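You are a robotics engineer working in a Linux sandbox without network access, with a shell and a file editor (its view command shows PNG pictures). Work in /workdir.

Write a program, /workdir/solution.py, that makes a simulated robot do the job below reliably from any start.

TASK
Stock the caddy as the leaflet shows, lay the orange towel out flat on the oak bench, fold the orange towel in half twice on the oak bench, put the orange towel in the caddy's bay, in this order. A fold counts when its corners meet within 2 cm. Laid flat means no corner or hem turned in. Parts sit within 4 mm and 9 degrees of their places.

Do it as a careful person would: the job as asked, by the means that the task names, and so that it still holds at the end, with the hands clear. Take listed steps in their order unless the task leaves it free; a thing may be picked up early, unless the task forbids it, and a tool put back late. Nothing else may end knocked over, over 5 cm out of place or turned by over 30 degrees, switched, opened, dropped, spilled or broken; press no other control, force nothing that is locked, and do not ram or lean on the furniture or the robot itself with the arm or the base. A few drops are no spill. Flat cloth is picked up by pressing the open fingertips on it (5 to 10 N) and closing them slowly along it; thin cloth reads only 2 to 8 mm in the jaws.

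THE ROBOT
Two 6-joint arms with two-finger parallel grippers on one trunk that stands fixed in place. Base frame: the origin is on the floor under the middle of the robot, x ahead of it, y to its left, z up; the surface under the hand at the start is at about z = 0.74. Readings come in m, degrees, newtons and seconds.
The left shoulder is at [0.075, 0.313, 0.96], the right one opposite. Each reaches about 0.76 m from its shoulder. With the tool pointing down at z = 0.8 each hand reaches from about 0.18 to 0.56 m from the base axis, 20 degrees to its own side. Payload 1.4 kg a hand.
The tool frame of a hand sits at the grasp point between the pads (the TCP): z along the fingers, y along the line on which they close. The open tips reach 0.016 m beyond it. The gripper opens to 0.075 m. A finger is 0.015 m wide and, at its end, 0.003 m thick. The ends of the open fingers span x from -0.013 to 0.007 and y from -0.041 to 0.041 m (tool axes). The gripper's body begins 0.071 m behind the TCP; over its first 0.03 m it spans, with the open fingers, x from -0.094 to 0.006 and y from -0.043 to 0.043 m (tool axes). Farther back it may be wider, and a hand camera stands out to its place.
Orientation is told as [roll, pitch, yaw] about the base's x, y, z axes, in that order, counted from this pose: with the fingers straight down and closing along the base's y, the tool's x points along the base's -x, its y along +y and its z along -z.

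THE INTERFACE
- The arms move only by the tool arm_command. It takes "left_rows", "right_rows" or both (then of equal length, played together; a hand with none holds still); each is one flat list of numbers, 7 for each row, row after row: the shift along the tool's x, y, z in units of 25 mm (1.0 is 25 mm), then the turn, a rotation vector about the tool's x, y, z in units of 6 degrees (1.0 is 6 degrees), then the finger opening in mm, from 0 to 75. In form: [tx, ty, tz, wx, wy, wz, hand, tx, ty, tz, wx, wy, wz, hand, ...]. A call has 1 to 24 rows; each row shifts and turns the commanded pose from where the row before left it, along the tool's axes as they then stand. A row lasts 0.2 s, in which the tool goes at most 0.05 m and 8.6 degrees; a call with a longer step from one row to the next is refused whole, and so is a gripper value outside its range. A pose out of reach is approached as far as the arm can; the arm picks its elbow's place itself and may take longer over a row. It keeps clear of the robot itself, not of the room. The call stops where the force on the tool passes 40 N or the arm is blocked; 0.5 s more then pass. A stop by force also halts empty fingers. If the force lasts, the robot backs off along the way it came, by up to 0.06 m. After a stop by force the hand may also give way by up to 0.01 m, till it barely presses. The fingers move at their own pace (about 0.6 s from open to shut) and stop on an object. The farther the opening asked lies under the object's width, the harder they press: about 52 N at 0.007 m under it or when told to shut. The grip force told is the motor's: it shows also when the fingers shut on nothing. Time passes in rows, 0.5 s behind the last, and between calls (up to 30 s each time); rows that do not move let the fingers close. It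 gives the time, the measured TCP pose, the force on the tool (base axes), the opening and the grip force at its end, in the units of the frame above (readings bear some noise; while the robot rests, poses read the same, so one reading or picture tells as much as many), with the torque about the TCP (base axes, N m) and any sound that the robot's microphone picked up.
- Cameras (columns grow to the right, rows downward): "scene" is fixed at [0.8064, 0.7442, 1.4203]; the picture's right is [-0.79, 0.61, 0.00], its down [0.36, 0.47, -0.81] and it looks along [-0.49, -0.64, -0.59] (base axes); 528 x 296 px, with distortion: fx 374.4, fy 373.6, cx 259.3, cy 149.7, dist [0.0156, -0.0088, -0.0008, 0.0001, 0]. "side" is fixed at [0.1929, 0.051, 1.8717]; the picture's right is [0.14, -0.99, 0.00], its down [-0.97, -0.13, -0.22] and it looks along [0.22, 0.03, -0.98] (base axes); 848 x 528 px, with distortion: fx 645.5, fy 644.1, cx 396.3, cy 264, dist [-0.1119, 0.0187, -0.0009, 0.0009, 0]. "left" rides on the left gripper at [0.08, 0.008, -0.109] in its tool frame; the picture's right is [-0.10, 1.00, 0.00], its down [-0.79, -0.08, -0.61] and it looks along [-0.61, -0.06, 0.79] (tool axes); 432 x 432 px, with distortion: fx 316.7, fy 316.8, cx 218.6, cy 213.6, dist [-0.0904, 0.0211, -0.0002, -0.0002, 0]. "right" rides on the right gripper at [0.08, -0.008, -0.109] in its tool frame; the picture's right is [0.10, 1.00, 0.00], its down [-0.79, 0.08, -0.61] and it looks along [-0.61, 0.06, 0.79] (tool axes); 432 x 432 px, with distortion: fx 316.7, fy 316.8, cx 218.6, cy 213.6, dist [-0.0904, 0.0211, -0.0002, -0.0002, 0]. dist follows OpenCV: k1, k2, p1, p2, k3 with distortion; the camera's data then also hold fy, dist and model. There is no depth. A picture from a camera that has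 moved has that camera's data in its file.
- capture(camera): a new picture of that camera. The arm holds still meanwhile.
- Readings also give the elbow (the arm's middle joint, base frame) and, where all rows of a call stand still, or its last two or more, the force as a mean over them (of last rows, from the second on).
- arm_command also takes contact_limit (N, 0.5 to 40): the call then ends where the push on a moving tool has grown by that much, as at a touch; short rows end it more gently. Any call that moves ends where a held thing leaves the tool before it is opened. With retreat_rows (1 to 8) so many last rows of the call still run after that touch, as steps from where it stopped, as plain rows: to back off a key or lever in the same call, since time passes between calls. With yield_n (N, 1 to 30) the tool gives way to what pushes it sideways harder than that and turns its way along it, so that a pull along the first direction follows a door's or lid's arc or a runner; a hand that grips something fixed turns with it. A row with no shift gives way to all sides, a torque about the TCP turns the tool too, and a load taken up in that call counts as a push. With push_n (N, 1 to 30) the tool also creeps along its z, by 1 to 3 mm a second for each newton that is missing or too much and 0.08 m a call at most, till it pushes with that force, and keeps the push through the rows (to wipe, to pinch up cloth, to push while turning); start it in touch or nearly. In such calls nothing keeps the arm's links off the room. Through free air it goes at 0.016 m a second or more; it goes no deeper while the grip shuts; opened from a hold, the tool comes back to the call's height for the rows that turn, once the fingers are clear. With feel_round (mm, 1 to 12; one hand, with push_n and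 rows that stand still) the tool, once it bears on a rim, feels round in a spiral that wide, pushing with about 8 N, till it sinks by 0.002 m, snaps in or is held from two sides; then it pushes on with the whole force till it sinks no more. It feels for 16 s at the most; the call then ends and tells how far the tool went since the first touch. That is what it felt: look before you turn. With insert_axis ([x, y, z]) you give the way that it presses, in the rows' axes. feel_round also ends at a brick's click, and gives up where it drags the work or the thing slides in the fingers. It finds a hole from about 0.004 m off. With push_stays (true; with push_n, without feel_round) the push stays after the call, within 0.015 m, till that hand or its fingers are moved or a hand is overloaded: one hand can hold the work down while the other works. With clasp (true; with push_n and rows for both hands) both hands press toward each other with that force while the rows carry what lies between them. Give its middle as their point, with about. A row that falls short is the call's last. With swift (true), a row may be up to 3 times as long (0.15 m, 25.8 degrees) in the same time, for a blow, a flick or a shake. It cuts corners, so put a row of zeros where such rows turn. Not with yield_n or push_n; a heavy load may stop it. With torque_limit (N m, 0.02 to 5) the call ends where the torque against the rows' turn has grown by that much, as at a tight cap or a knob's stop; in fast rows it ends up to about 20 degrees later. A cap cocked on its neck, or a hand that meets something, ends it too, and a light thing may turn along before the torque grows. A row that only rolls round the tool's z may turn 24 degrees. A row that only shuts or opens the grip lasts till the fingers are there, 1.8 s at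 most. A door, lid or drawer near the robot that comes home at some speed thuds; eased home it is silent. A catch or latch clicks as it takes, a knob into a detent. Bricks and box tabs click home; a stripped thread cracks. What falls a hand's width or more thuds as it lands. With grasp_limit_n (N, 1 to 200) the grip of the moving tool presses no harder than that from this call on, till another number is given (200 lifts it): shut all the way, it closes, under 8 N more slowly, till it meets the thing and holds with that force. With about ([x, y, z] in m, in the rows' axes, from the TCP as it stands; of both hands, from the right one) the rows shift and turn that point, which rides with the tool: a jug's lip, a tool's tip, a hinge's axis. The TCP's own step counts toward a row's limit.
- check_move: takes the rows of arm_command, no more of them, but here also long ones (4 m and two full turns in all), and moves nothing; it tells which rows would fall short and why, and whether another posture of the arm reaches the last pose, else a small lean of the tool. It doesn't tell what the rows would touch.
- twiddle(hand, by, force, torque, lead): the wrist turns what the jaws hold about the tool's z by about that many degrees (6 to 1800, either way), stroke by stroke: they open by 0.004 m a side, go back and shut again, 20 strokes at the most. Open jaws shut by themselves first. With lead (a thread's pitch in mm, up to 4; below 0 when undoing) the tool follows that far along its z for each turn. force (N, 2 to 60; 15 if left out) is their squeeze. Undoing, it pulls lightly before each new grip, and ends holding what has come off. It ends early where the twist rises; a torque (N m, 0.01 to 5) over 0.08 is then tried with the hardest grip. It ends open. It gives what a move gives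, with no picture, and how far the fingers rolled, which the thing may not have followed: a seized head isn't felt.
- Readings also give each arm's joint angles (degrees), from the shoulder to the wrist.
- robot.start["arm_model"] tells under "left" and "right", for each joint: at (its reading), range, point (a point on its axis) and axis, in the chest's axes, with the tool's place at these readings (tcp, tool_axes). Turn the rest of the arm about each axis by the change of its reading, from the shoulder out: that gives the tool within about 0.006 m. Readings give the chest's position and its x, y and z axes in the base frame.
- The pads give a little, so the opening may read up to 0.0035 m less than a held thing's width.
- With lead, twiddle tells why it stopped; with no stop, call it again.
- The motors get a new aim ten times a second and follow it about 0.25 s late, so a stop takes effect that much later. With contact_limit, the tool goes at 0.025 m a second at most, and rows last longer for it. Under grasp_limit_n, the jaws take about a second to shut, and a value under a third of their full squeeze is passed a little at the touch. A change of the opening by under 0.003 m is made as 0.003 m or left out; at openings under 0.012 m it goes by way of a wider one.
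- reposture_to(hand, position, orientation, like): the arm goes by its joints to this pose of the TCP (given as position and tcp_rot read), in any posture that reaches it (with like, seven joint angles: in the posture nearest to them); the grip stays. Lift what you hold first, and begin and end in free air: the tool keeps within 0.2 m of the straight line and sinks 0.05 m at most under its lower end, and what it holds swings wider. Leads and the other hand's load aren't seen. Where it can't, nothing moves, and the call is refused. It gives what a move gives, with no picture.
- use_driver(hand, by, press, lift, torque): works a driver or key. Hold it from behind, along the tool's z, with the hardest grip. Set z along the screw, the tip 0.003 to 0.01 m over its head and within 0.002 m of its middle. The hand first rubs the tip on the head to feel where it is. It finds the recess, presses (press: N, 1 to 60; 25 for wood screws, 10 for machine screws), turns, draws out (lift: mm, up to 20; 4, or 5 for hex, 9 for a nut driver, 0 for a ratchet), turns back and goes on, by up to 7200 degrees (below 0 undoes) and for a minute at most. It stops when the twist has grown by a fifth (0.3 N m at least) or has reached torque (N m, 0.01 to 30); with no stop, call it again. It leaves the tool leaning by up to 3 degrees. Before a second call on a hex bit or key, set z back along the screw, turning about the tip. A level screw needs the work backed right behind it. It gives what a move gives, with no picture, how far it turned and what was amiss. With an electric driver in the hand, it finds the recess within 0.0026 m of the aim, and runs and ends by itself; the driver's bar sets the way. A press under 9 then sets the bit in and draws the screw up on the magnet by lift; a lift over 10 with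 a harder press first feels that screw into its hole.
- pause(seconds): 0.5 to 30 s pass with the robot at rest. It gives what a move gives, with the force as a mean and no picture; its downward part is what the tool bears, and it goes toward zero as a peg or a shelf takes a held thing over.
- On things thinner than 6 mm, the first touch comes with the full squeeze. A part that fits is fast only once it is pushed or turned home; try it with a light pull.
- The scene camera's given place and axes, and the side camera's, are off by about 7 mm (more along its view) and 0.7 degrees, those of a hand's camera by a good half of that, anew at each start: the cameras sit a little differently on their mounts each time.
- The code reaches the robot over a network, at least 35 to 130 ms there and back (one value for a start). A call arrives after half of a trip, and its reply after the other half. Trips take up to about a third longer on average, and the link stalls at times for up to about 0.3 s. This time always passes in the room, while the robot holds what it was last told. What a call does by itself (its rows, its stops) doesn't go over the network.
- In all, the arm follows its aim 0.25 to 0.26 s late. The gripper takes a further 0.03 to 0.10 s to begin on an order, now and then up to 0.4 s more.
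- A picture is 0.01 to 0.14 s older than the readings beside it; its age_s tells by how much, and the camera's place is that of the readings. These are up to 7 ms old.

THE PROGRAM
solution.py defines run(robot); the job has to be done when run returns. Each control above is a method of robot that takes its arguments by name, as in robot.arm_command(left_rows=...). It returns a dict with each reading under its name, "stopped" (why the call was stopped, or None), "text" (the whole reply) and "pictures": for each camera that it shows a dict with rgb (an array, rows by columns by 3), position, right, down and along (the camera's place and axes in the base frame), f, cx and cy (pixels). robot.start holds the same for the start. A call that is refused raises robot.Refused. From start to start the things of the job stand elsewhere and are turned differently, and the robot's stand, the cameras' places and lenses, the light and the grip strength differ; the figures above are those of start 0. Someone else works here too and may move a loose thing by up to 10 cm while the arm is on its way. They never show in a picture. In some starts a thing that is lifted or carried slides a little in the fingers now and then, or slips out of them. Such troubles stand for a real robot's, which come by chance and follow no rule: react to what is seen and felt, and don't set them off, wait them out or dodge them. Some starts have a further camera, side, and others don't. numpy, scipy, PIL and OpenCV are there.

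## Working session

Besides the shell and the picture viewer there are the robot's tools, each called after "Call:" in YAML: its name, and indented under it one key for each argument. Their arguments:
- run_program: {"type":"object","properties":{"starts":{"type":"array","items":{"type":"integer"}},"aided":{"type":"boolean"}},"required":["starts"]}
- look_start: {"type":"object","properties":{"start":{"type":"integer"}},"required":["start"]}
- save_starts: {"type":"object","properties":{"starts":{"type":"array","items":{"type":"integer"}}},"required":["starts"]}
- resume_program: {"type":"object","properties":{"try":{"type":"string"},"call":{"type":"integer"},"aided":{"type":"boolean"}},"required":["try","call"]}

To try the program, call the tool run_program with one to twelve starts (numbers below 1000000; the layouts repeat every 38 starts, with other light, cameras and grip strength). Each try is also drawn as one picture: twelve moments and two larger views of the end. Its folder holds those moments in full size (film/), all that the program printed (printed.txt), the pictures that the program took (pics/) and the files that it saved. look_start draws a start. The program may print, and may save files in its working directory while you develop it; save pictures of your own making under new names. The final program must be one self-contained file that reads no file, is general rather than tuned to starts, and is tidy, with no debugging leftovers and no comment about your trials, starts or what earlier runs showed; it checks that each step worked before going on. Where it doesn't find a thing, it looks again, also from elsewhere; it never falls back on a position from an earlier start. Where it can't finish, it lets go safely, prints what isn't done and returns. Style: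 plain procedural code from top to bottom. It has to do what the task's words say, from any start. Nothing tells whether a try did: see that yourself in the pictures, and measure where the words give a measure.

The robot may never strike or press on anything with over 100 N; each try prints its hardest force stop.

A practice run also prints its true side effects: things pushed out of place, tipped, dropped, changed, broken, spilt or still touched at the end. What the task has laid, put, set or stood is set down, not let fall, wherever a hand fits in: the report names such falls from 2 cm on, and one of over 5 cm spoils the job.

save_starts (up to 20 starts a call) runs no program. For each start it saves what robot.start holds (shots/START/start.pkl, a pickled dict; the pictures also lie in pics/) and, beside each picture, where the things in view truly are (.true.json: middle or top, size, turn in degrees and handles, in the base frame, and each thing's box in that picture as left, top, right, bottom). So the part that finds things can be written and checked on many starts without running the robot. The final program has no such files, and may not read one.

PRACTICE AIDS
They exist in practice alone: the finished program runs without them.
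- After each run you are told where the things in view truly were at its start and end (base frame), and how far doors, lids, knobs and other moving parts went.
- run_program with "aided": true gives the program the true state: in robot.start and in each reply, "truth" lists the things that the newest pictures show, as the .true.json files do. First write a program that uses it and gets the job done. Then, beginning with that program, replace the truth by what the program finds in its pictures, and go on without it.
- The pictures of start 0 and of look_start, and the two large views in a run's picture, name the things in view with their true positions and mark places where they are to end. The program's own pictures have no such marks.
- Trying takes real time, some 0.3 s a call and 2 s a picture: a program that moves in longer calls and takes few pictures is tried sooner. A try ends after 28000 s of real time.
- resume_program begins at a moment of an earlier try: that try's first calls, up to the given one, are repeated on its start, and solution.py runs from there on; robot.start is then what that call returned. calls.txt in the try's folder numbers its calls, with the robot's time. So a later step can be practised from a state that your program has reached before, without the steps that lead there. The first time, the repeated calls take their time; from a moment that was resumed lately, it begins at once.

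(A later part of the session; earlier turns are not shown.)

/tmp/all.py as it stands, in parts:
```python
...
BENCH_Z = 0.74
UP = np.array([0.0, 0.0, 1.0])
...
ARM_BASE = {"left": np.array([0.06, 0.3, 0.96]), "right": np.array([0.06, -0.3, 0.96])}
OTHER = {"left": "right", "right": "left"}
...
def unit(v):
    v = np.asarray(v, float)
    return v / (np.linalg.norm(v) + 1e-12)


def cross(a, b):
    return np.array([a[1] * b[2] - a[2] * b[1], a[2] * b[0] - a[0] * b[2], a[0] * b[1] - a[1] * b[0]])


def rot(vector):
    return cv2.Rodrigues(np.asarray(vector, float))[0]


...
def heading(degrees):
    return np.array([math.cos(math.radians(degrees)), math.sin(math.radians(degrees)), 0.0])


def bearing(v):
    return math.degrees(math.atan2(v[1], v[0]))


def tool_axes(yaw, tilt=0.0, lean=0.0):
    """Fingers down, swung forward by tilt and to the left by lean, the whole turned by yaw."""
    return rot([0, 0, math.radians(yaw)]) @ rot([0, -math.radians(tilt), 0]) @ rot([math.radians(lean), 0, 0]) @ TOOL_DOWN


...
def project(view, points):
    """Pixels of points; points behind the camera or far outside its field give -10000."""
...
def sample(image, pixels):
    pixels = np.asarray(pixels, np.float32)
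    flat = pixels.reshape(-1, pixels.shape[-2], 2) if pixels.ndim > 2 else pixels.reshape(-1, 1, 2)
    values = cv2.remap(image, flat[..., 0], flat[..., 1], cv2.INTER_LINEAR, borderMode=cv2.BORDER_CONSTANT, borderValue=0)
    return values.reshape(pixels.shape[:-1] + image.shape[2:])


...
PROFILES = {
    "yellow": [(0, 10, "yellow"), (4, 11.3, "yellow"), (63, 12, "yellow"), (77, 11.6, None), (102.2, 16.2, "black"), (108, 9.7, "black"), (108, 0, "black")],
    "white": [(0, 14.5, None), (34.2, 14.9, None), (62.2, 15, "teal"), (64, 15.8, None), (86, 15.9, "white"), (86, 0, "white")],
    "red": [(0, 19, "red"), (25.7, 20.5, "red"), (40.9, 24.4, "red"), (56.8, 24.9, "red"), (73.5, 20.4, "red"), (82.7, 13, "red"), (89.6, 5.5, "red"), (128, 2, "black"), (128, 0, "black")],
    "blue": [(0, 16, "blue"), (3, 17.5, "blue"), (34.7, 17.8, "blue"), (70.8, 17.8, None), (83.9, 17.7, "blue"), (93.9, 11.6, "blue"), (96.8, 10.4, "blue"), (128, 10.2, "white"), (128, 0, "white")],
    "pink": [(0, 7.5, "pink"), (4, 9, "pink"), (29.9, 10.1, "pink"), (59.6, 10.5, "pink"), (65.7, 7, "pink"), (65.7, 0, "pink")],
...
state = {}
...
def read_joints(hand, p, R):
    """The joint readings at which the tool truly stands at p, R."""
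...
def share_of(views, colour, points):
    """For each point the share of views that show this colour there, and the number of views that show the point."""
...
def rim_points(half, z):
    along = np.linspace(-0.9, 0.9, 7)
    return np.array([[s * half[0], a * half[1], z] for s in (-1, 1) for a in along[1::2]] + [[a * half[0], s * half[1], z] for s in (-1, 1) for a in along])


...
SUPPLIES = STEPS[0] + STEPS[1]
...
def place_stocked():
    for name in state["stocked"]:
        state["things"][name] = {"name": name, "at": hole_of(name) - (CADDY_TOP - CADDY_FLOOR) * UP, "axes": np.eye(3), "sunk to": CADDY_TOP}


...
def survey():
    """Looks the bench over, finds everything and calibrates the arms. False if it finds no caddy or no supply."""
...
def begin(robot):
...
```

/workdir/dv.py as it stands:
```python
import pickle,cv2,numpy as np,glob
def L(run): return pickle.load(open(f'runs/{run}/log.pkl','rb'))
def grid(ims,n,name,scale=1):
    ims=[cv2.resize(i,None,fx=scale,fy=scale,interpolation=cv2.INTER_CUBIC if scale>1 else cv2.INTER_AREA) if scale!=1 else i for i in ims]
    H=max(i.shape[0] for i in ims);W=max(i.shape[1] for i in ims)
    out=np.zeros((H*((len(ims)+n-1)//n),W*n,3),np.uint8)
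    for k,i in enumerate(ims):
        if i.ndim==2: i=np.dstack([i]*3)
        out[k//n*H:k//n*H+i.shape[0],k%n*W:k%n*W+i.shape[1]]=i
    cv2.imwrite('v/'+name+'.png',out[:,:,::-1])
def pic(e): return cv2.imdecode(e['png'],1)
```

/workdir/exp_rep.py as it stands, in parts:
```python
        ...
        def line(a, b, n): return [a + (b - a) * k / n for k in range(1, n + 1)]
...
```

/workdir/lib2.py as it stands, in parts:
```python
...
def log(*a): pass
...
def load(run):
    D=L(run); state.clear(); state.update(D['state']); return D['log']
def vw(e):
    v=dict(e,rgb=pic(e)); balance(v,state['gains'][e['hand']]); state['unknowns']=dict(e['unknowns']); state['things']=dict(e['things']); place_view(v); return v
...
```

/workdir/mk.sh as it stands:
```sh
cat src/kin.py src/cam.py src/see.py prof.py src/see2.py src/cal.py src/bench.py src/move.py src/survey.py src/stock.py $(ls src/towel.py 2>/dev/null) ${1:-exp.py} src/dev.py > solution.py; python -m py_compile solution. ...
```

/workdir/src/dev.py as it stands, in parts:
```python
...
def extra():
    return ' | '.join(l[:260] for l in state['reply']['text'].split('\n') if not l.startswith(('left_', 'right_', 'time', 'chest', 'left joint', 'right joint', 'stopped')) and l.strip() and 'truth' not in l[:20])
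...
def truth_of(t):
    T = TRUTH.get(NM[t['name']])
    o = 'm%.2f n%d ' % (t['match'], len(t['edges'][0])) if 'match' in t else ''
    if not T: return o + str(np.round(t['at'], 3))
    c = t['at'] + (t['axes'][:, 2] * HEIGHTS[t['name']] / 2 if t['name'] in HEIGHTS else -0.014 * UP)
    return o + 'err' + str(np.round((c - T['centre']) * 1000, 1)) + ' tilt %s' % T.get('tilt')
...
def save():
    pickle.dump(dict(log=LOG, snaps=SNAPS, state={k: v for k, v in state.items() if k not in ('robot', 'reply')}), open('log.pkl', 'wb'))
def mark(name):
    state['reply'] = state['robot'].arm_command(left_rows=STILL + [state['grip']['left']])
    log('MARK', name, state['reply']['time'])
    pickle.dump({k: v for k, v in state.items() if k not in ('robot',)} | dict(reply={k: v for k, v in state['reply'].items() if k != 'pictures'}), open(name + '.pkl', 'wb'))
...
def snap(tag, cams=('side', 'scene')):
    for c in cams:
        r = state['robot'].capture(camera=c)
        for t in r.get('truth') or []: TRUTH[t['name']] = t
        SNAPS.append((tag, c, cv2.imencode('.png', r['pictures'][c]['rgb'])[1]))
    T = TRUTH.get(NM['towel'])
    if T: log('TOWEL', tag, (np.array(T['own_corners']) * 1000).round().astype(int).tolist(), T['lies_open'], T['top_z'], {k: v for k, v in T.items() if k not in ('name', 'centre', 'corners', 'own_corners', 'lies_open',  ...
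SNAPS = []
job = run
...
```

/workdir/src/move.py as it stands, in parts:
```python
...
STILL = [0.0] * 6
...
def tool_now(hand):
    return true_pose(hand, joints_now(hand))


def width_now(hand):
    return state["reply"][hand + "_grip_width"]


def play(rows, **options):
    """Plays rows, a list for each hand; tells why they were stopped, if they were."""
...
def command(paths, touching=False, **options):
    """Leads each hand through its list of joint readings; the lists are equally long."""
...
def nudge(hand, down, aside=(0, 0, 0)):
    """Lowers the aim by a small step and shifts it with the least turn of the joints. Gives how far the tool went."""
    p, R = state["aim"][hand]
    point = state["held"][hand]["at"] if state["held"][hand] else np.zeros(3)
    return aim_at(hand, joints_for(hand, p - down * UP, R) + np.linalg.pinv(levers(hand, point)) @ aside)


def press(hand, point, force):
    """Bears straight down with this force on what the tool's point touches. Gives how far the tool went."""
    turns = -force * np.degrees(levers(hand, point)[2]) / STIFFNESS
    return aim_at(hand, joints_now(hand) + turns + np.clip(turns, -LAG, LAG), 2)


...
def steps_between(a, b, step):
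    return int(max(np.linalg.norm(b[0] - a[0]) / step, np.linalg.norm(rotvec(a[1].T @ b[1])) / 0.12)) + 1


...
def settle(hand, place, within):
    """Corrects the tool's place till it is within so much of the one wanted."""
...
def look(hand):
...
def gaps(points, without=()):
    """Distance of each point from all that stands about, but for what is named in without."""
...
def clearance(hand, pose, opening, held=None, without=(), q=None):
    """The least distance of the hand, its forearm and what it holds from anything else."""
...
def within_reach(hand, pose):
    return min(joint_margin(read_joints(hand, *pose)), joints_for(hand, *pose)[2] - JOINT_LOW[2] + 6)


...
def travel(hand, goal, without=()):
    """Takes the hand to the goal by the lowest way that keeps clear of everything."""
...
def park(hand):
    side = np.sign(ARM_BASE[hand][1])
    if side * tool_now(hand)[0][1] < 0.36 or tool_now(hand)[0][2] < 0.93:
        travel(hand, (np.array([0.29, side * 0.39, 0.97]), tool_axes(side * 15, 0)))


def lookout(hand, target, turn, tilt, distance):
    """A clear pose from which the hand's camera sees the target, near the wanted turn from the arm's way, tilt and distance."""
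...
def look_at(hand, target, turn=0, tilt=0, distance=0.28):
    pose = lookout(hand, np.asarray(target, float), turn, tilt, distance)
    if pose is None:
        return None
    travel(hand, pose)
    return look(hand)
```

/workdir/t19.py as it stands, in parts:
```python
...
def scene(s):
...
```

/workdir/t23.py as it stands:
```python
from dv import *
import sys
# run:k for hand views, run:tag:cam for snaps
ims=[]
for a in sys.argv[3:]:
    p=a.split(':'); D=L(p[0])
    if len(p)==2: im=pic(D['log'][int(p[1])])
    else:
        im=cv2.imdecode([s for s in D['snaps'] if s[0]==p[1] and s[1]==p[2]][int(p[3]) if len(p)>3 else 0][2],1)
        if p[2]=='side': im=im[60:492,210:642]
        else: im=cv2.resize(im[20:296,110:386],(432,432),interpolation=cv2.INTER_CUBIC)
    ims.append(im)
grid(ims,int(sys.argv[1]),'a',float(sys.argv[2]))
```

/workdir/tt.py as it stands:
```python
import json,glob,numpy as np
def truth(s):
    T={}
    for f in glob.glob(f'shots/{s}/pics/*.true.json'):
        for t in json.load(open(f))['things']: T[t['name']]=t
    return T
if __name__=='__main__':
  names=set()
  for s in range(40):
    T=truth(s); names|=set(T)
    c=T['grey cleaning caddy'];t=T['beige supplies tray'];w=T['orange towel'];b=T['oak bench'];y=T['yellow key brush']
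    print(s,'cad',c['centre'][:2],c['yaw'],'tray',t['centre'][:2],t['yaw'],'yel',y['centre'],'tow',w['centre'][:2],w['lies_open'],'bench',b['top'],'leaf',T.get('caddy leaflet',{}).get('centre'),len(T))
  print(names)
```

Call:
run_program:
  starts: [2,8,12]
  aided: true

```text
start 2: the program ran to its end; ended at 132 s after 93 calls; force stops 0; side effects: none; picture: runs/016_start2/film.png
truly, at the start (base frame, m): grey cleaning caddy middle [0.507, -0.415, 0.754], turned -79.0 degrees; blue screen spray middle [0.488, 0.375, 0.808], turned -86.0 degrees; red air blower middle [0.413, 0.368, 0.808], turned -86.0 degrees; white swab tube middle [0.428, 0.297, 0.787], turned -86.0 degrees; yellow key brush middle [0.512, 0.277, 0.798], turned 142.0 degrees; green gel tub middle [0.318, 0.361, 0.772], turned -86.0 degrees; purple lube bottle middle [0.301, 0.287, 0.786], turned -86.0 degrees; pink keycap puller middle [0.363, 0.292, 0.798], turned -86.0 degrees; orange towel middle [0.391, 0.036, 0.758], its own corners [[0.355, 0.076, 0.743], [0.303, -0.049, 0.748], [0.511, -0.017, 0.743], [0.448, 0.17, 0.744]], 39% lying open; oak bench top [0.607, -0.02, 0.74], turned -90.0 degrees; caddy's bay top [0.45, -0.426, 0.746], turned -79.0 degrees; beige supplies tray middle [0.396, 0.332, 0.746], turned -86.0 degrees
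truly, at the end (base frame, m): grey cleaning caddy middle [0.507, -0.415, 0.754], turned -79.0 degrees; blue screen spray middle [0.488, 0.375, 0.808], turned -86.0 degrees; red air blower middle [0.413, 0.368, 0.808], turned -86.0 degrees; white swab tube middle [0.428, 0.297, 0.787], turned -86.0 degrees; yellow key brush middle [0.512, 0.277, 0.798], turned 142.0 degrees; green gel tub middle [0.318, 0.361, 0.772], turned -86.0 degrees; purple lube bottle middle [0.301, 0.287, 0.786], turned -86.0 degrees; pink keycap puller middle [0.363, 0.292, 0.798], turned -86.0 degrees; orange towel middle [0.423, 0.176, 0.755], its own corners [[0.314, 0.257, 0.765], [0.326, 0.062, 0.743], [0.385, 0.217, 0.759], [0.611, 0.222, 0.743]], 40% lying open; oak bench top [0.607, -0.02, 0.74], turned -90.0 degrees; caddy's bay top [0.45, -0.426, 0.746], turned -79.0 degrees; beige supplies tray middle [0.396, 0.332, 0.746], turned -86.0 degrees; light tiles lead middle [0.442, -0.687, 1.012]; light tiles plug middle [0.5, -0.673, 1.0], turned -180.0 degrees

start 8: the program ran to its end; ended at 129 s after 92 calls; force stops 0; side effects: none; picture: runs/016_start8/film.png
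truly, at the start (base frame, m): grey cleaning caddy middle [0.414, -0.446, 0.754], turned -95.0 degrees; blue screen spray middle [0.488, 0.322, 0.808], turned -93.0 degrees; red air blower middle [0.413, 0.324, 0.808], turned -93.0 degrees; white swab tube middle [0.419, 0.252, 0.787], turned -93.0 degrees; yellow key brush middle [0.492, 0.251, 0.798], turned -108.0 degrees; green gel tub middle [0.318, 0.329, 0.772], turned -93.0 degrees; purple lube bottle middle [0.291, 0.258, 0.786], turned -93.0 degrees; pink keycap puller middle [0.354, 0.255, 0.798], turned -93.0 degrees; orange towel middle [0.341, 0.014, 0.757], its own corners [[0.293, 0.04, 0.743], [0.279, -0.092, 0.753], [0.469, -0.011, 0.743], [0.359, 0.17, 0.744]], 41% lying open; oak bench top [0.557, -0.07, 0.74], turned -90.0 degrees; caddy's bay top [0.356, -0.441, 0.746], turned -95.0 degrees; beige supplies tray middle [0.391, 0.291, 0.746], turned -93.0 degrees; caddy leaflet middle [0.741, -0.097, 0.873], turned -102.0 degrees
truly, at the end (base frame, m): grey cleaning caddy middle [0.414, -0.446, 0.754], turned -95.0 degrees; blue screen spray middle [0.488, 0.322, 0.808], turned -93.0 degrees; red air blower middle [0.413, 0.324, 0.808], turned -93.0 degrees; white swab tube middle [0.419, 0.252, 0.787], turned -93.0 degrees; yellow key brush middle [0.492, 0.251, 0.798], turned -108.0 degrees; green gel tub middle [0.318, 0.329, 0.772], turned -93.0 degrees; purple lube bottle middle [0.291, 0.258, 0.786], turned -93.0 degrees; pink keycap puller middle [0.354, 0.255, 0.798], turned -93.0 degrees; orange towel middle [0.407, 0.169, 0.759], its own corners [[0.332, 0.241, 0.767], [0.333, 0.086, 0.743], [0.396, 0.127, 0.743], [0.62, 0.185, 0.769]], 32% lying open; oak bench top [0.557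, -0.07, 0.74], turned -90.0 degrees; caddy's bay top [0.356, -0.441, 0.746], turned -95.0 degrees; beige supplies tray middle [0.391, 0.291, 0.746], turned -93.0 degrees; light tiles lead middle [0.392, -0.737, 1.012]; light tiles plug middle [0.45, -0.723, 1.0], turned -180.0 degrees

start 12: the program ran to its end; ended at 139 s after 95 calls; force stops 0; side effects: none; picture: runs/016_start12/film.png
truly, at the start (base frame, m): grey cleaning caddy middle [0.472, -0.315, 0.754], turned -90.0 degrees; blue screen spray middle [0.529, 0.396, 0.808], turned -103.0 degrees; red air blower middle [0.456, 0.411, 0.808], turned -103.0 degrees; white swab tube middle [0.449, 0.339, 0.787], turned -103.0 degrees; yellow key brush middle [0.64, 0.346, 0.794], turned 19.0 degrees; green gel tub middle [0.363, 0.432, 0.772], turned -103.0 degrees; purple lube bottle middle [0.325, 0.367, 0.786], turned -103.0 degrees; pink keycap puller middle [0.386, 0.353, 0.798], turned -103.0 degrees; orange towel middle [0.451, 0.13, 0.756], its own corners [[0.409, 0.166, 0.743], [0.388, 0.025, 0.747], [0.578, 0.088, 0.743], [0.524, 0.277, 0.76]], 44% lying open; oak bench top [0.658, 0.03, 0.74], turned -90.0 degrees; caddy's bay top [0.413, -0.316, 0.746], turned -90.0 degrees; beige supplies tray middle [0.429, 0.382, 0.746], turned -103.0 degrees
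truly, at the end (base frame, m): grey cleaning caddy middle [0.472, -0.315, 0.754], turned -90.0 degrees; blue screen spray middle [0.529, 0.396, 0.808], turned -103.0 degrees; red air blower middle [0.456, 0.411, 0.808], turned -103.0 degrees; white swab tube middle [0.449, 0.339, 0.787], turned -103.0 degrees; yellow key brush middle [0.64, 0.346, 0.794], turned 19.0 degrees; green gel tub middle [0.363, 0.432, 0.772], turned -103.0 degrees; purple lube bottle middle [0.325, 0.367, 0.786], turned -103.0 degrees; pink keycap puller middle [0.386, 0.353, 0.798], turned -103.0 degrees; orange towel middle [0.429, 0.204, 0.752], its own corners [[0.335, 0.16, 0.763], [0.341, 0.165, 0.743], [0.424, 0.211, 0.743], [0.62, 0.229, 0.743]], 46% lying open; oak bench top [0.658, 0.03, 0.74], turned -90.0 degrees; caddy's bay top [0.413, -0.316, 0.746], turned -90.0 degrees; beige supplies tray middle [0.429, 0.382, 0.746], turned -103.0 degrees; light tiles lead middle [0.492, -0.637, 1.012]; light tiles plug middle [0.55, -0.623, 1.0], turned -180.0 degrees
```

```bash
cd /workdir; for s in 2 8 12; do echo == $s; grep -E 'pressed|closed|TOWEL (pinched|taut|down|laid)|span|Error|END' runs/016_start$s/log.txt | cut -c1-150; done
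```

```text
== 2
64 #15 pressed left [ 0.8 -0.3 -0. ] [0.4, -0.2, 9.1] 
68 #15 closed left [ 1.2 -0.4  0.1] [1.6, 0.2, 8.2] 0.0034 None 
86 #16 pressed right [4.9 1.2 2.3] [1.2, 1.3, 8.7] 
90 #16 closed right [ 7.1 -0.7  2. ] [-0.1, -0.8, 5.6] 0.0 None 
92 #17 TOWEL pinched [[355, 76, 743], [302, -49, 748], [513, -12, 743], [445, 154, 743]] 0.4 0.8 
99 #17 span 0.177 0.1784 [-0.3, -1.2, -2.1] [0.6, 1.8, 1.2] 0.0034 0.0
100 #17 span 0.189 0.1886 [1.0, -2.0, 1.4] [0.6, 2.6, 2.5] 0.0034 0.0
101 #17 span 0.201 0.2033 [2.4, -1.8, 3.0] [0.9, 1.6, 2.2] 0.0034 0.0
102 #17 span 0.213 0.2153 [0.2, -0.8, 0.6] [0.3, 1.6, 1.5] 0.0034 0.0
103 #17 span 0.225 0.2261 [0.9, -1.0, 1.4] [0.0, 2.1, 1.7] 0.0034 0.0
104 #17 span 0.237 0.2377 [0.3, -1.7, 1.4] [-0.2, 1.8, 2.2] 0.0034 0.0
105 #17 span 0.249 0.2499 [-0.1, -1.3, 1.5] [0.9, 1.5, 0.9] 0.0034 0.0
106 #17 span 0.261 0.2617 [-0.3, -0.7, -0.7] [0.4, 3.2, 1.5] 0.0034 0.0
106 #17 TOWEL taut [[261, 279, 824], [299, 62, 743], [249, 237, 851], [261, 214, 1074]] 0.24 1.103 
114 #19 TOWEL down [[314, 258, 764], [326, 62, 743], [386, 216, 760], [594, 212, 743]] 0.39 0.792 
131 #19 TOWEL laid [[314, 257, 765], [326, 62, 743], [385, 217, 759], [611, 222, 743]] 0.4 0.792 
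131 #19 END real 346 cpu 11
== 8
66 #15 pressed left [-2.9  1.8  0.5] [2.3, -1.4, 9.0] 
69 #15 closed left [-3.3  2.1  0.5] [-0.3, -0.1, 8.7] 0.0022 None 
88 #16 pressed right [ 3.5 -0.4  1.3] [-1.1, 0.6, 8.3] 
91 #16 closed right [ 4.9 -4.1 -0.3] [0.5, -0.1, 7.9] 0.0 None 
93 #17 TOWEL pinched [[293, 40, 743], [279, -92, 752], [473, -9, 743], [355, 154, 745]] 0.41 0.804 
99 #17 span 0.177 0.1823 [0.1, -0.6, -1.7] [0.5, 2.2, 1.4] 0.0022 0.0
100 #17 span 0.189 0.1847 [-0.4, 0.2, 0.3] [0.9, 3.5, 3.1] 0.0022 0.0
101 #17 span 0.201 0.2039 [-1.5, -0.8, -1.1] [-0.9, -1.2, -2.3] 0.0022 0.0
103 #17 span 0.213 0.2093 [-0.7, -0.9, 1.1] [0.3, 3.5, 2.0] 0.0022 0.0
104 #17 span 0.225 0.2241 [0.6, -1.9, 0.4] [0.5, 1.4, 1.6] 0.0022 0.0
105 #17 span 0.237 0.2372 [-0.1, -0.5, 1.6] [0.2, 1.9, 2.7] 0.0022 0.0
106 #17 span 0.249 0.249 [0.6, -2.9, 2.2] [-0.1, 1.9, 1.6] 0.0022 0.0
107 #17 span 0.261 0.2601 [-0.3, -1.1, 0.8] [0.5, 1.0, 1.5] 0.0022 0.0
107 #17 TOWEL taut [[244, 227, 817], [310, 89, 743], [296, 143, 800], [255, 220, 1072]] 0.21 1.087 
115 #19 TOWEL down [[332, 241, 767], [333, 86, 743], [396, 127, 743], [605, 207, 776]] 0.32 0.796 
128 #19 TOWEL laid [[332, 241, 767], [333, 86, 743], [396, 127, 743], [620, 185, 769]] 0.32 0.795 
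128 #19 END real 329 cpu 11
== 12
68 #17 pressed left [-0.5  1.1  0.4] [0.2, -1.7, 7.4] 
76 #17 closed left [-0.5  1.1  0.2] [0.0, -0.4, 8.8] 0.005 None 
97 #18 pressed right [ 5.3  4.2 -1.5] [-0.7, -0.5, 8.2] 
99 #18 closed right [ 6.2  2.4 -2.4] [-2.6, -2.4, 8.6] 0.0 None 
101 #19 TOWEL pinched [[410, 166, 743], [388, 25, 747], [585, 92, 743], [520, 276, 743]] 0.44 0.796 
109 #19 span 0.177 0.178 [0.0, 0.1, -2.6] [-1.0, -1.6, -1.6] 0.0046 0.0
110 #19 span 0.189 0.1877 [0.3, -0.3, 1.1] [1.2, 3.2, 2.9] 0.0046 0.0
111 #19 span 0.201 0.2012 [-0.2, -0.3, 1.2] [1.4, 2.5, 1.5] 0.0046 0.0
112 #19 span 0.213 0.2123 [1.3, -0.7, 1.6] [0.3, 3.0, 3.4] 0.0046 0.0
113 #19 span 0.225 0.2248 [0.9, -1.2, 1.1] [-0.1, 2.5, 1.6] 0.0046 0.0
114 #19 span 0.237 0.2386 [0.7, -1.1, 0.8] [0.3, 2.0, 2.1] 0.0046 0.0
115 #19 span 0.249 0.2501 [0.1, -1.8, -0.8] [-0.7, 1.9, 2.2] 0.0046 0.0
116 #19 span 0.261 0.2621 [-0.1, -1.1, -1.3] [0.7, 1.9, 1.9] 0.0046 0.0
116 #19 TOWEL taut [[165, 182, 840], [300, 162, 744], [301, 212, 814], [281, 235, 1071]] 0.15 1.097 
124 #21 TOWEL down [[335, 160, 763], [341, 165, 743], [424, 211, 743], [622, 229, 743]] 0.45 0.774 
138 #21 TOWEL laid [[335, 160, 763], [341, 165, 743], [424, 211, 743], [620, 229, 743]] 0.46 0.774 
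138 #21 END real 340 cpu 15
```

```bash
cd /workdir && cat > t25.py <<'E'
exec(open('lib2.py').read())
import sys,re
ims=[]
for run in sys.argv[1:]:
    D=load(run); txt=open(f'runs/{run}/log.txt').read()
    holds=[np.array(m.split(),float) for m in re.findall(r'hold \w+ \[([^\]]*)\]',txt)]
    c=np.array(eval(re.search(r'TOWEL start (\[\[.*?\]\])',txt).group(1)))/1000
    mid=c.mean(0); g=np.arange(0.2,-0.2,-0.001)
    P=np.stack(np.broadcast_arrays(mid[0]+g[:,None],mid[1]+g[None,:],0.743),-1)
    best=[]
    for k,e in enumerate(D[:15]):
        e=dict(e,unknowns=state['unknowns']); v=vw(e); cl=(sample(v['clear'],project(v,c))>.99).sum(); best.append((cl,-np.linalg.norm((v['t']-c[2])[:2]),k))
    k=max(best)[2]; v=vw(dict(D[k],unknowns=state['unknowns']))
    im=np.clip(sample(v['colour'],project(v,P)),0,255).astype(np.uint8).copy()
    px=lambda p:(int(round((mid[1]+0.2-p[1])*1000)),int(round((mid[0]+0.2-p[0])*1000)))
    for q in c: cv2.circle(im,px(q),2,(0,0,255),-1)
    for h in holds:
        for s in (-1,1):
            q=h[:3]+s*0.0165*heading(h[3]+90); cv2.line(im,px(q),px(q+0.012*heading(h[3])),(0,0,0),2)
    ims.append(im)
grid(ims,3,'a',1.2)
E
OMP_NUM_THREADS=1 python t25.py 016_start2 016_start8 016_start12 && cp v/a.png v/b.png && python t23.py 3 1.1 016_start2:15 016_start2:16 016_start8:15 016_start8:16 016_start12:17 016_start12:18
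```

```text
(no output)
```

View /workdir/v/b.png

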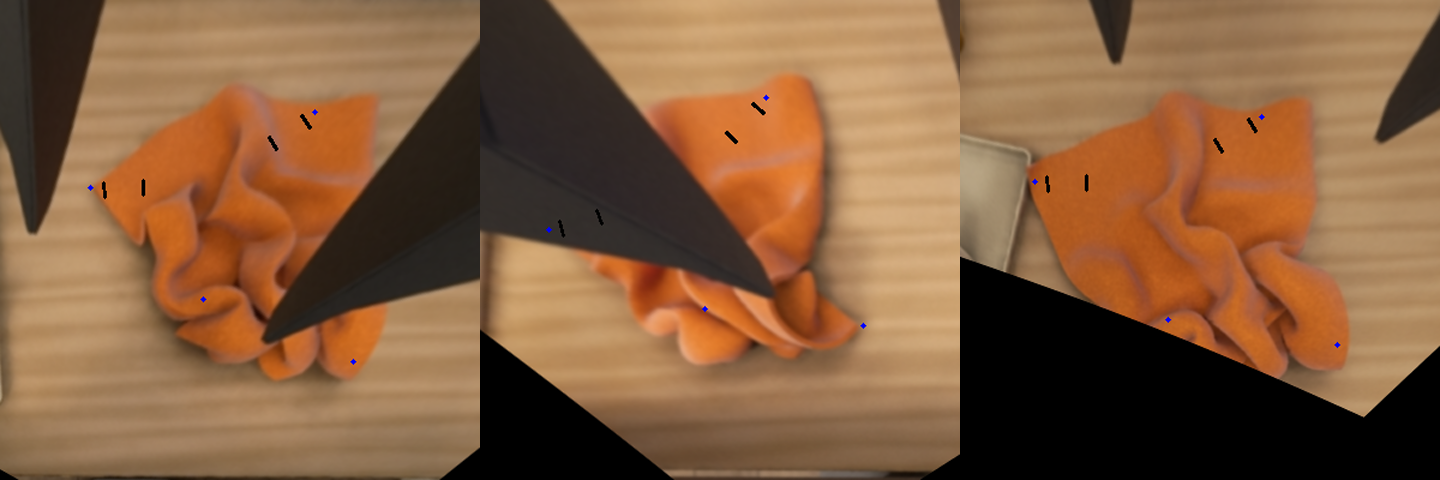

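View /workdir/v/a.png

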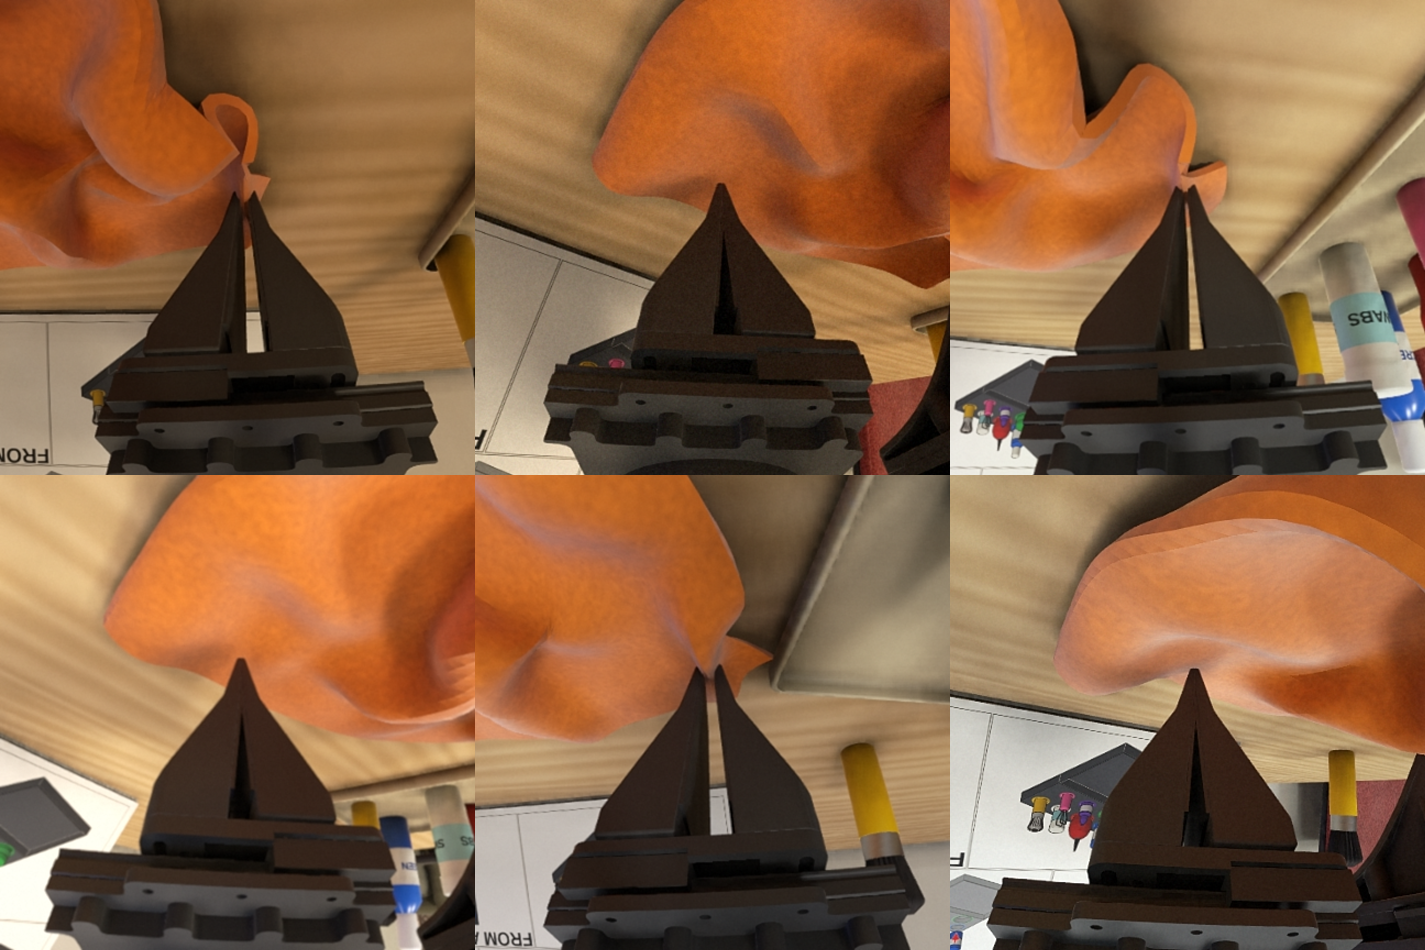

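```bash
cd /workdir
cat > t26.py <<'E'
exec(open('t19.py').read().split("if __name__")[0])
import glob
for s in range(38):
    scene(s); src_='T' if 'leaflet' in state['things'] else '-'
    for r in glob.glob(f'runs/01[3-9]_start{s}'):
        try: state['things']['leaflet']=L(r[5:])['state']['things']['leaflet']; src_='S'
        except Exception: pass
    for n in SUPPLIES: state['stocked'].append(n)
    place_stocked(); del state['things']['towel']
    rim=np.vstack([rim_points(np.array([.15,.15]),0.004)]+[[[a*.15,b*.15,.004]] for a in(-1,1) for b in(-1,1)])
    best=[]
    for yaw in range(-30,31,5):
        own=rim@rot(UP*np.radians(yaw)).T
        C=np.stack(np.meshgrid(np.arange(.33,.56,.005),np.arange(-.2,.2,.005),[BENCH_Z]),-1).reshape(-1,3)
        P=(C[:,None]+own).reshape(-1,3)
        room=np.minimum(gaps(P,('bench',)),P[:,0]-state['front']).reshape(len(C),-1).min(1)
        k=np.argmax(np.minimum(room,.03)-0.05*C[:,0]); best.append((round(min(room[k],.03)-0.0002*abs(yaw),4),round(room[k]*1000),yaw,C[k][:2].round(3).tolist()))
    lf=state['things'].get('leaflet')
    print(s,src_,'front %.3f'%state['front'],max(best)[1:],lf and lf['at'][:2].round(2),end='\n' if s%2 else '   |   ')
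E
OMP_NUM_THREADS=1 python t26.py
```

```text
0 S front 0.217 (29, 0, [0.42, 0.07]) [0.67 0.07]   |   1 T front 0.167 (32, 0, [0.35, -0.035]) [0.59 0.03]
2 S front 0.217 (33, 0, [0.4, -0.1]) [ 0.62 -0.03]   |   3 S front 0.167 (0, 5, [0.335, -0.005]) [0.59 0.06]
4 S front 0.317 (22, 0, [0.525, 0.025]) [ 0.79 -0.06]   |   5 T front 0.268 (-3, 0, [0.44, 0.035]) [ 0.72 -0.06]
6 T front 0.167 (33, 0, [0.35, -0.015]) [0.57 0.04]   |   7 T front 0.217 (31, 0, [0.4, -0.015]) [0.64 0.07]
8 S front 0.167 (32, 0, [0.35, -0.13]) [ 0.65 -0.07]   |   9 S front 0.317 (29, 0, [0.5, -0.08]) [ 0.79 -0.27]
10 S front 0.317 (33, 0, [0.5, -0.04]) [ 0.76 -0.12]   |   11 T front 0.167 (-9, 0, [0.33, 0.02]) [ 0.64 -0.21]
12 S front 0.268 (30, 0, [0.45, -0.015]) [0.71 0.05]   |   13 T front 0.167 (33, 0, [0.35, -0.025]) [0.62 0.09]
14 - front 0.217 (30, 0, [0.41, 0.035]) None   |   15 - front 0.217 (30, 0, [0.515, 0.01]) None
16 S front 0.217 (33, 0, [0.4, -0.07]) [0.66 0.04]   |   17 - front 0.268 (-9, 0, [0.41, -0.02]) None
18 - front 0.268 (32, 0, [0.45, 0.01]) None   |   19 - front 0.217 (33, 0, [0.4, -0.1]) None
20 - front 0.317 (-9, 0, [0.46, 0.035]) None   |   21 S front 0.217 (19, 5, [0.425, -0.02]) [ 0.65 -0.09]
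22 - front 0.268 (0, 0, [0.42, 0.055]) None   |   23 - front 0.217 (30, 5, [0.555, -0.075]) None
24 - front 0.217 (11, -30, [0.56, 0.07]) None   |   25 - front 0.217 (10, -5, [0.39, -0.055]) None
26 - front 0.217 (33, 0, [0.4, -0.135]) None   |   27 - front 0.268 (1, 0, [0.42, -0.035]) None
28 - front 0.167 (32, 0, [0.35, -0.005]) None   |   29 - front 0.217 (31, 0, [0.4, -0.045]) None
30 T front 0.167 (30, 0, [0.35, -0.08]) [ 0.59 -0.03]   |   31 T front 0.167 (33, 0, [0.35, -0.02]) [ 0.65 -0.07]
32 - front 0.268 (27, -10, [0.56, -0.01]) None   |   33 - front 0.268 (32, 0, [0.45, 0.01]) None
34 - front 0.268 (-1, 0, [0.42, 0.05]) None   |   35 S front 0.268 (-9, 0, [0.41, 0.115]) [ 0.74 -0.06]
36 S front 0.217 (32, 0, [0.4, -0.145]) [ 0.69 -0.13]   |   37 - front 0.317 (33, 0, [0.5, -0.055]) None
```

```bash
cd /workdir && cat > src/towel.py <<'E'


# ---------------------------------------------------------------- seeing the towel

SIDE = 0.30
FINE = 0.002
CLOTH_Z = BENCH_Z + 0.003


def cloth_map(views, middle, z=CLOTH_Z):
    """The towel as seen from above: its mask on a fine grid, how deep inside it each cell lies, and its outline, anticlockwise."""
    span = np.arange(-0.32, 0.32, FINE)
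    origin = np.array([middle[0] + span[0], middle[1] + span[0], z])
    share, seen = share_of(views, "orange", np.stack(np.broadcast_arrays(middle[0] + span[:, None], middle[1] + span[None, :], z), -1))
    labels, count = ndimage.label(ndimage.binary_closing(ndimage.binary_opening(share > 0.5, iterations=2), iterations=2))
    if not count or np.bincount(labels.ravel())[1:].max() * FINE ** 2 < 0.004:
        return None
    mask = ndimage.binary_fill_holes(labels == 1 + np.argmax(np.bincount(labels.ravel())[1:]))
    cells = cv2.findContours(mask.T.astype(np.uint8), cv2.RETR_EXTERNAL, cv2.CHAIN_APPROX_NONE)[0][0][::-1, 0]
    ring = ndimage.gaussian_filter1d(cells * FINE, 1.0, axis=0, mode="wrap")
    run = np.concatenate([[0], np.cumsum(np.linalg.norm(np.roll(ring, -1, 0) - ring, axis=1))])
    outline = np.column_stack([np.interp(np.arange(0, run[-1], FINE), run[:-1], ring[:, k], period=run[-1]) for k in (0, 1)])
    return {"origin": origin, "mask": mask, "outline": origin + np.pad(outline, ((0, 0), (0, 1))), "area": mask.sum() * FINE ** 2,
            "depth": FINE * (ndimage.distance_transform_edt(mask) - ndimage.distance_transform_edt(~mask)).astype(np.float32),
            "middle": origin + np.append(np.argwhere(mask).mean(0) * FINE, 0), "unseen": int((ndimage.binary_dilation(mask, iterations=3) & ~mask & (seen == 0)).sum())}


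def depth_in(cloth, points):
    """How far inside the towel's outline the points lie."""
    return sample(cloth["depth"] + 1, (np.asarray(points) - cloth["origin"])[..., 1::-1] / FINE) - 1


def corners_of(cloth, reach=0.026):
    """The sharp corners of the outline: place, angle, and the ways along the two edges."""
    outline, k = cloth["outline"], round(reach / FINE)
    after, before = np.roll(outline, -k, 0) - outline, np.roll(outline, k, 0) - outline
    angle = np.degrees(np.arctan2(np.cross(after, before)[:, 2], (after * before).sum(1))) % 360
    sharpest = np.nonzero((angle == ndimage.minimum_filter1d(angle, 2 * k + 1, mode="wrap")) & (angle < 135))[0]
    return [{"at": outline[i], "angle": angle[i], "after": unit(after[i]), "before": unit(before[i])} for i in sharpest]


def see_towel(middle):
    """Both hands look down on the towel in turn."""
    views = []
    for hand in OTHER:
        park(OTHER[hand])
        state["grip"][hand] = 75.0
        for shift, tilt in ((-0.05, -15), (0.06, -5)):
            views.append(look_at(hand, middle + [shift, 0, 0], -0.6 * bearing(middle - ARM_BASE[hand]), tilt, 0.38))
    park("right")
    return cloth_map([view for view in views if view], middle)


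# ---------------------------------------------------------------- handling cloth
# A hold is where a hand's fingertips are and how it is turned: x, y, z, yaw, tilt.

TIP = np.array([0.005, 0.0, 0.016])


def hold_pose(hold):
    R = tool_axes(hold[3], hold[4])
    return hold[:3] - R @ TIP, R


def hold_now(hand):
    p, R = tool_now(hand)
    return np.array([*(p + R @ TIP), bearing(R[:, 1]) - 90, math.degrees(math.asin(-R[2, 0]))])


def above(hold, height):
    return hold + [0, 0, height, 0, 0]


def lead(ways, step=0.02, **options):
    """Leads the hands together through their lists of holds, which are equally long."""
    ways = {hand: [hold_now(hand)] + list(way) for hand, way in ways.items()}
    paths = {hand: [] for hand in ways}
    for k in range(len(next(iter(ways.values()))) - 1):
        count = max(steps_between(hold_pose(way[k]), hold_pose(way[k + 1]), step) for way in ways.values())
        for hand, way in ways.items():
            paths[hand] += [read_joints(hand, *hold_pose(hold)) for hold in np.linspace(way[k], way[k + 1], count + 1)[1:]]
    return command(paths, **options)


def ease(hand, hold, opening=0.04):
    """How well the hand reaches a hold and keeps clear there; below zero it doesn't."""
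    pose = hold_pose(hold)
    return min(within_reach(hand, pose), 600 * clearance(hand, hold_pose(above(hold, 0.012)), opening, None, ("towel",)) - 2, 8)


def with_tilt(hand, point, yaw, liked=20, tilts=range(-20, 43, 6)):
    """The hold at this point and yaw with the tilt that suits best, and its merit."""
    merit, tilt = max((ease(hand, np.array([*point, yaw, tilt])) - 0.04 * abs(tilt - liked), tilt) for tilt in tilts)
    return merit, np.array([*point, yaw, tilt])


def corner_hold(hand, cloth, corner, yaw, opening, margin):
    """The hold nearest to the corner, at about this yaw, that has both open fingertips on the cloth."""
    span = np.arange(-0.08, 0.081, 0.002)
    points = corner + np.stack(np.meshgrid(span, span, [0.0]), -1).reshape(-1, 3)
    best = -1e9, None
    for turn in (0, -12, 12, -25, 25, -40, 40):
        tips = [points + s * (opening / 2 + 0.002) * heading(yaw + turn + 90) + a * heading(yaw + turn) for s in (-1, 1) for a in (-0.002, 0.004)]
        cost = np.linalg.norm(points - corner, axis=1) + (np.min([depth_in(cloth, tip) for tip in tips], axis=0) < margin)
        merit, hold = with_tilt(hand, points[np.argmin(cost)], yaw + turn)
        best = max(best, (merit - 0.08 * abs(turn) - 100 * max(0.0, cost.min() - 0.6 * opening - 1.5 * margin), hold), key=lambda pair: pair[0])
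    log('hold', hand, np.round(best[1], 3), round(best[0], 1))  #dev
    return best


def touch_down(hand, force):
    """Lowers the fingertips in small steps till they rest, then bears on them."""
    for _ in range(8):
        gap = hold_now(hand)[2] - CLOTH_Z
        if gap < 0.001 or (nudge(hand, min(gap, 0.004))[2] > -0.0008 and gap < 0.003):
            break
    for _ in range(3):
        if press(hand, TIP, 2.0)[2] > -0.001:
            break
    for _ in range(3):
        if press(hand, TIP, force)[2] > -0.0012:
            break


def pinch(hand, hold, opening, force=7):
    """Presses the open fingertips on the cloth and closes them slowly along it."""
    state["grip"][hand] = 1000 * opening
    travel(hand, hold_pose(above(hold, 0.04)), ("towel",))
    lead({hand: [above(hold, 0.012)]}, 0.008)
    settle(hand, hold_pose(above(hold, 0.008))[0], 0.002)
    touch_down(hand, force)
    log('pressed', hand, np.round((hold_now(hand) - hold)[:3] * 1000, 1), state['reply'][hand + '_contact_force'], extra())  #dev
    stopped = play({hand: [STILL + [width] for width in np.linspace(1000 * opening, 0, int(opening / 0.004) + 1)[1:]]})
    state["grip"][hand] = 0.0
    log('closed', hand, opening, np.round((hold_now(hand) - hold)[:3] * 1000, 1), state['reply'][hand + '_contact_force'], width_now(hand), stopped, extra())  #dev
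    lead({hand: [above(hold, 0.012)]}, 0.004)
    return width_now(hand) > 0.0012


def spread(holds, opening):
    """Opens the fingers just over the bench, the outer finger of each hand smoothing its corner outward."""
    middle = np.mean([hold[:3] for hold in holds.values()], axis=0)
    for part in (0.25, 0.5, 0.75, 1.0):
        for hand in holds:
            state["grip"][hand] = 1000 * opening * part
        lead({hand: [hold + [*(unit(hold[:3] - middle) * part * opening / 2), 0, 0]] for hand, hold in holds.items()}, touching=True)
    lead({hand: [above(hold_now(hand), 0.05)] for hand in holds}, 0.01)
E
cat > exp.py <<'E'


def take(hand, cloth, corner, yaw):
    for opening, margin in ((0.04, 0.008), (0.055, 0.012), (0.07, 0.014)):
        merit, hold = corner_hold(hand, cloth, corner, yaw, opening, margin)
        if pinch(hand, hold, opening):
            look(hand)
            return hold, opening
    return None


def hang_and_lay(cloth, left, right, middle, way, tag):
    yaw = bearing(left - right) - 90
    holds = {}
    for hand, corner, s in (('left', left, 1), ('right', right, -1)):
        holds[hand] = take(hand, cloth, corner, yaw - 12 * s)
        if holds[hand] is None: return False
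    snap(tag + 'pinched')
    opening = max(h[1] for h in holds.values())
    holds = {hand: h[0] for hand, h in holds.items()}
    span = np.linalg.norm((holds['left'] - holds['right'])[:3]); yaw = bearing(holds['left'] - holds['right']) - 90
    turns = {hand: float(np.clip(holds[hand][3] - yaw, -25, 25)) for hand in holds}
    def pair(ahead, z, span, liked, tilts=range(-20, 80, 6)):
        return {hand: with_tilt(hand, [middle[0] + way * ahead, middle[1] + s * span / 2, z], turns[hand], liked, tilts)[1] for hand, s in (('left', 1), ('right', -1))}
    def go(pairs, step=0.02):
        return lead({hand: [p[hand] for p in pairs] for hand in OTHER}, step, touching=True)
    up = {hand: above(holds[hand], 0.06) for hand in holds}
    go([up, pair(0.0, 0.94, span, 25), pair(-0.18, 1.08, span, 35)]); snap(tag + 'hung')
    for k in range(10):
        span += 0.012
        go([pair(-0.18, 1.08, span, 35)])
        got = np.linalg.norm((hold_now('left') - hold_now('right'))[:3])
        log('span', round(span, 3), round(got, 4), state['reply']['left_contact_force'], state['reply']['right_contact_force'], width_now('left'), width_now('right'))
        if span - got > 0.011: break
    span = got
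    snap(tag + 'taut')
    go([pair(-0.18, 1.045, span, 35), pair(-0.11, 1.0, span, 30), pair(0.0, 0.89, span, 25)]); snap(tag + 'half')
    end = pair(0.135, 0.746, span, 20, range(-20, 43, 6))
    go([pair(0.105, 0.78, span, 20, range(-20, 43, 6)), end]); snap(tag + 'down')
    spread(end, opening); snap(tag + 'open')
    return True


def towel_try():
    middle = state['things']['towel']['at']
    cloth = see_towel(middle); snap('start'); CLOTHS.append(cloth)
    cs = corners_of(cloth); log('corners', cloth['area'], cloth['unseen'], [(np.round(c['at'][:2], 3).tolist(), round(c['angle'])) for c in cs])
    left, right = (max(cs, key=lambda c: c['at'] @ heading(15 + 45 * s))['at'] for s in (1, -1))
    tray, caddy = state['things']['tray']['at'], state['things']['caddy']['at']
    ys = np.arange(-0.2, 0.2, 0.005); x = max(state['front'] + 0.025, 0.25) + 0.15
    rim = rim_points(np.array([0.15, 0.15]), 0.004)
    y = max(ys, key=lambda y: min(gaps(rim + [x, y, BENCH_Z], ('bench', 'towel', 'leaflet')).min(), 0.06) - 0.05 * abs(y))
    middle = np.array([x, y, BENCH_Z]); log('middle', middle)
    if not hang_and_lay(cloth, left, right, middle, 1, 'a'): return
    cloth = see_towel(middle); snap('alaid'); CLOTHS.append(cloth)
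    cs = corners_of(cloth); log('corners', cloth['area'], cloth['unseen'], [(np.round(c['at'][:2], 3).tolist(), round(c['angle'])) for c in cs])
    left, right = (max(cs, key=lambda c: c['at'] @ heading(135 * s))['at'] for s in (1, -1))
    if not hang_and_lay(cloth, left, right, middle, -1, 'b'): return
    cloth = see_towel(middle); snap('blaid'); CLOTHS.append(cloth)
    cs = corners_of(cloth); log('corners', cloth['area'], cloth['unseen'], [(np.round(c['at'][:2], 3).tolist(), round(c['angle'])) for c in cs])
    mark('laid')


def run(robot):
    begin(robot)
    log('survey', survey(), {n: truth_of(t) for n, t in state['things'].items() if n in PROFILES or n == 'caddy'}, state.get('front'))
    towel_try()
E
sed -i 's/^SNAPS = \[\]/SNAPS = []; CLOTHS = []/; s/snaps=SNAPS,/snaps=SNAPS, cloths=CLOTHS,/' src/dev.py; sh mk.sh
cat > t27.py <<'E'
exec(open('lib2.py').read())
D=load('016_start2'); vs=[vw(dict(e,unknowns=state['unknowns'])) for e in D[:8]]
log=print
c=cloth_map(vs,state['things']['towel']['at']); print(c['area'],c['unseen'],c['middle'],len(c['outline']))
cs=corners_of(c); print([(np.round(k['at'][:2],3).tolist(),round(k['angle'])) for k in cs])
left, right = (max(cs, key=lambda c: c['at'] @ heading(15 + 45 * s))['at'] for s in (1, -1))
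import time;t=time.time()
corner_hold('left',c,left,5,0.04,0.008); corner_hold('right',c,right,30,0.04,0.008); print(time.time()-t)
for h in OTHER:
  for shift, tilt in ((-0.05, -15), (0.06, -5)):
    for m in ([.4,0,.74],[.49,0,.74]):
      m=np.array(m); p=lookout(h,m+[shift,0,0],-0.6*bearing(m-ARM_BASE[h]),tilt,0.38); print(h,p and (p[0].round(2),round(math.degrees(math.asin(-p[1][2,0])))),end='; ')
E
OMP_NUM_THREADS=1 python t27.py
```

```text
Traceback (most recent call last):
  File "/workdir/t27.py", line 4, in <module>
    c=cloth_map(vs,state['things']['towel']['at']); print(c['area'],c['unseen'],c['middle'],len(c['outline']))
                   ~~~~~~~~~~~~~~~^^^^^^^^^
KeyError: 'towel'
```

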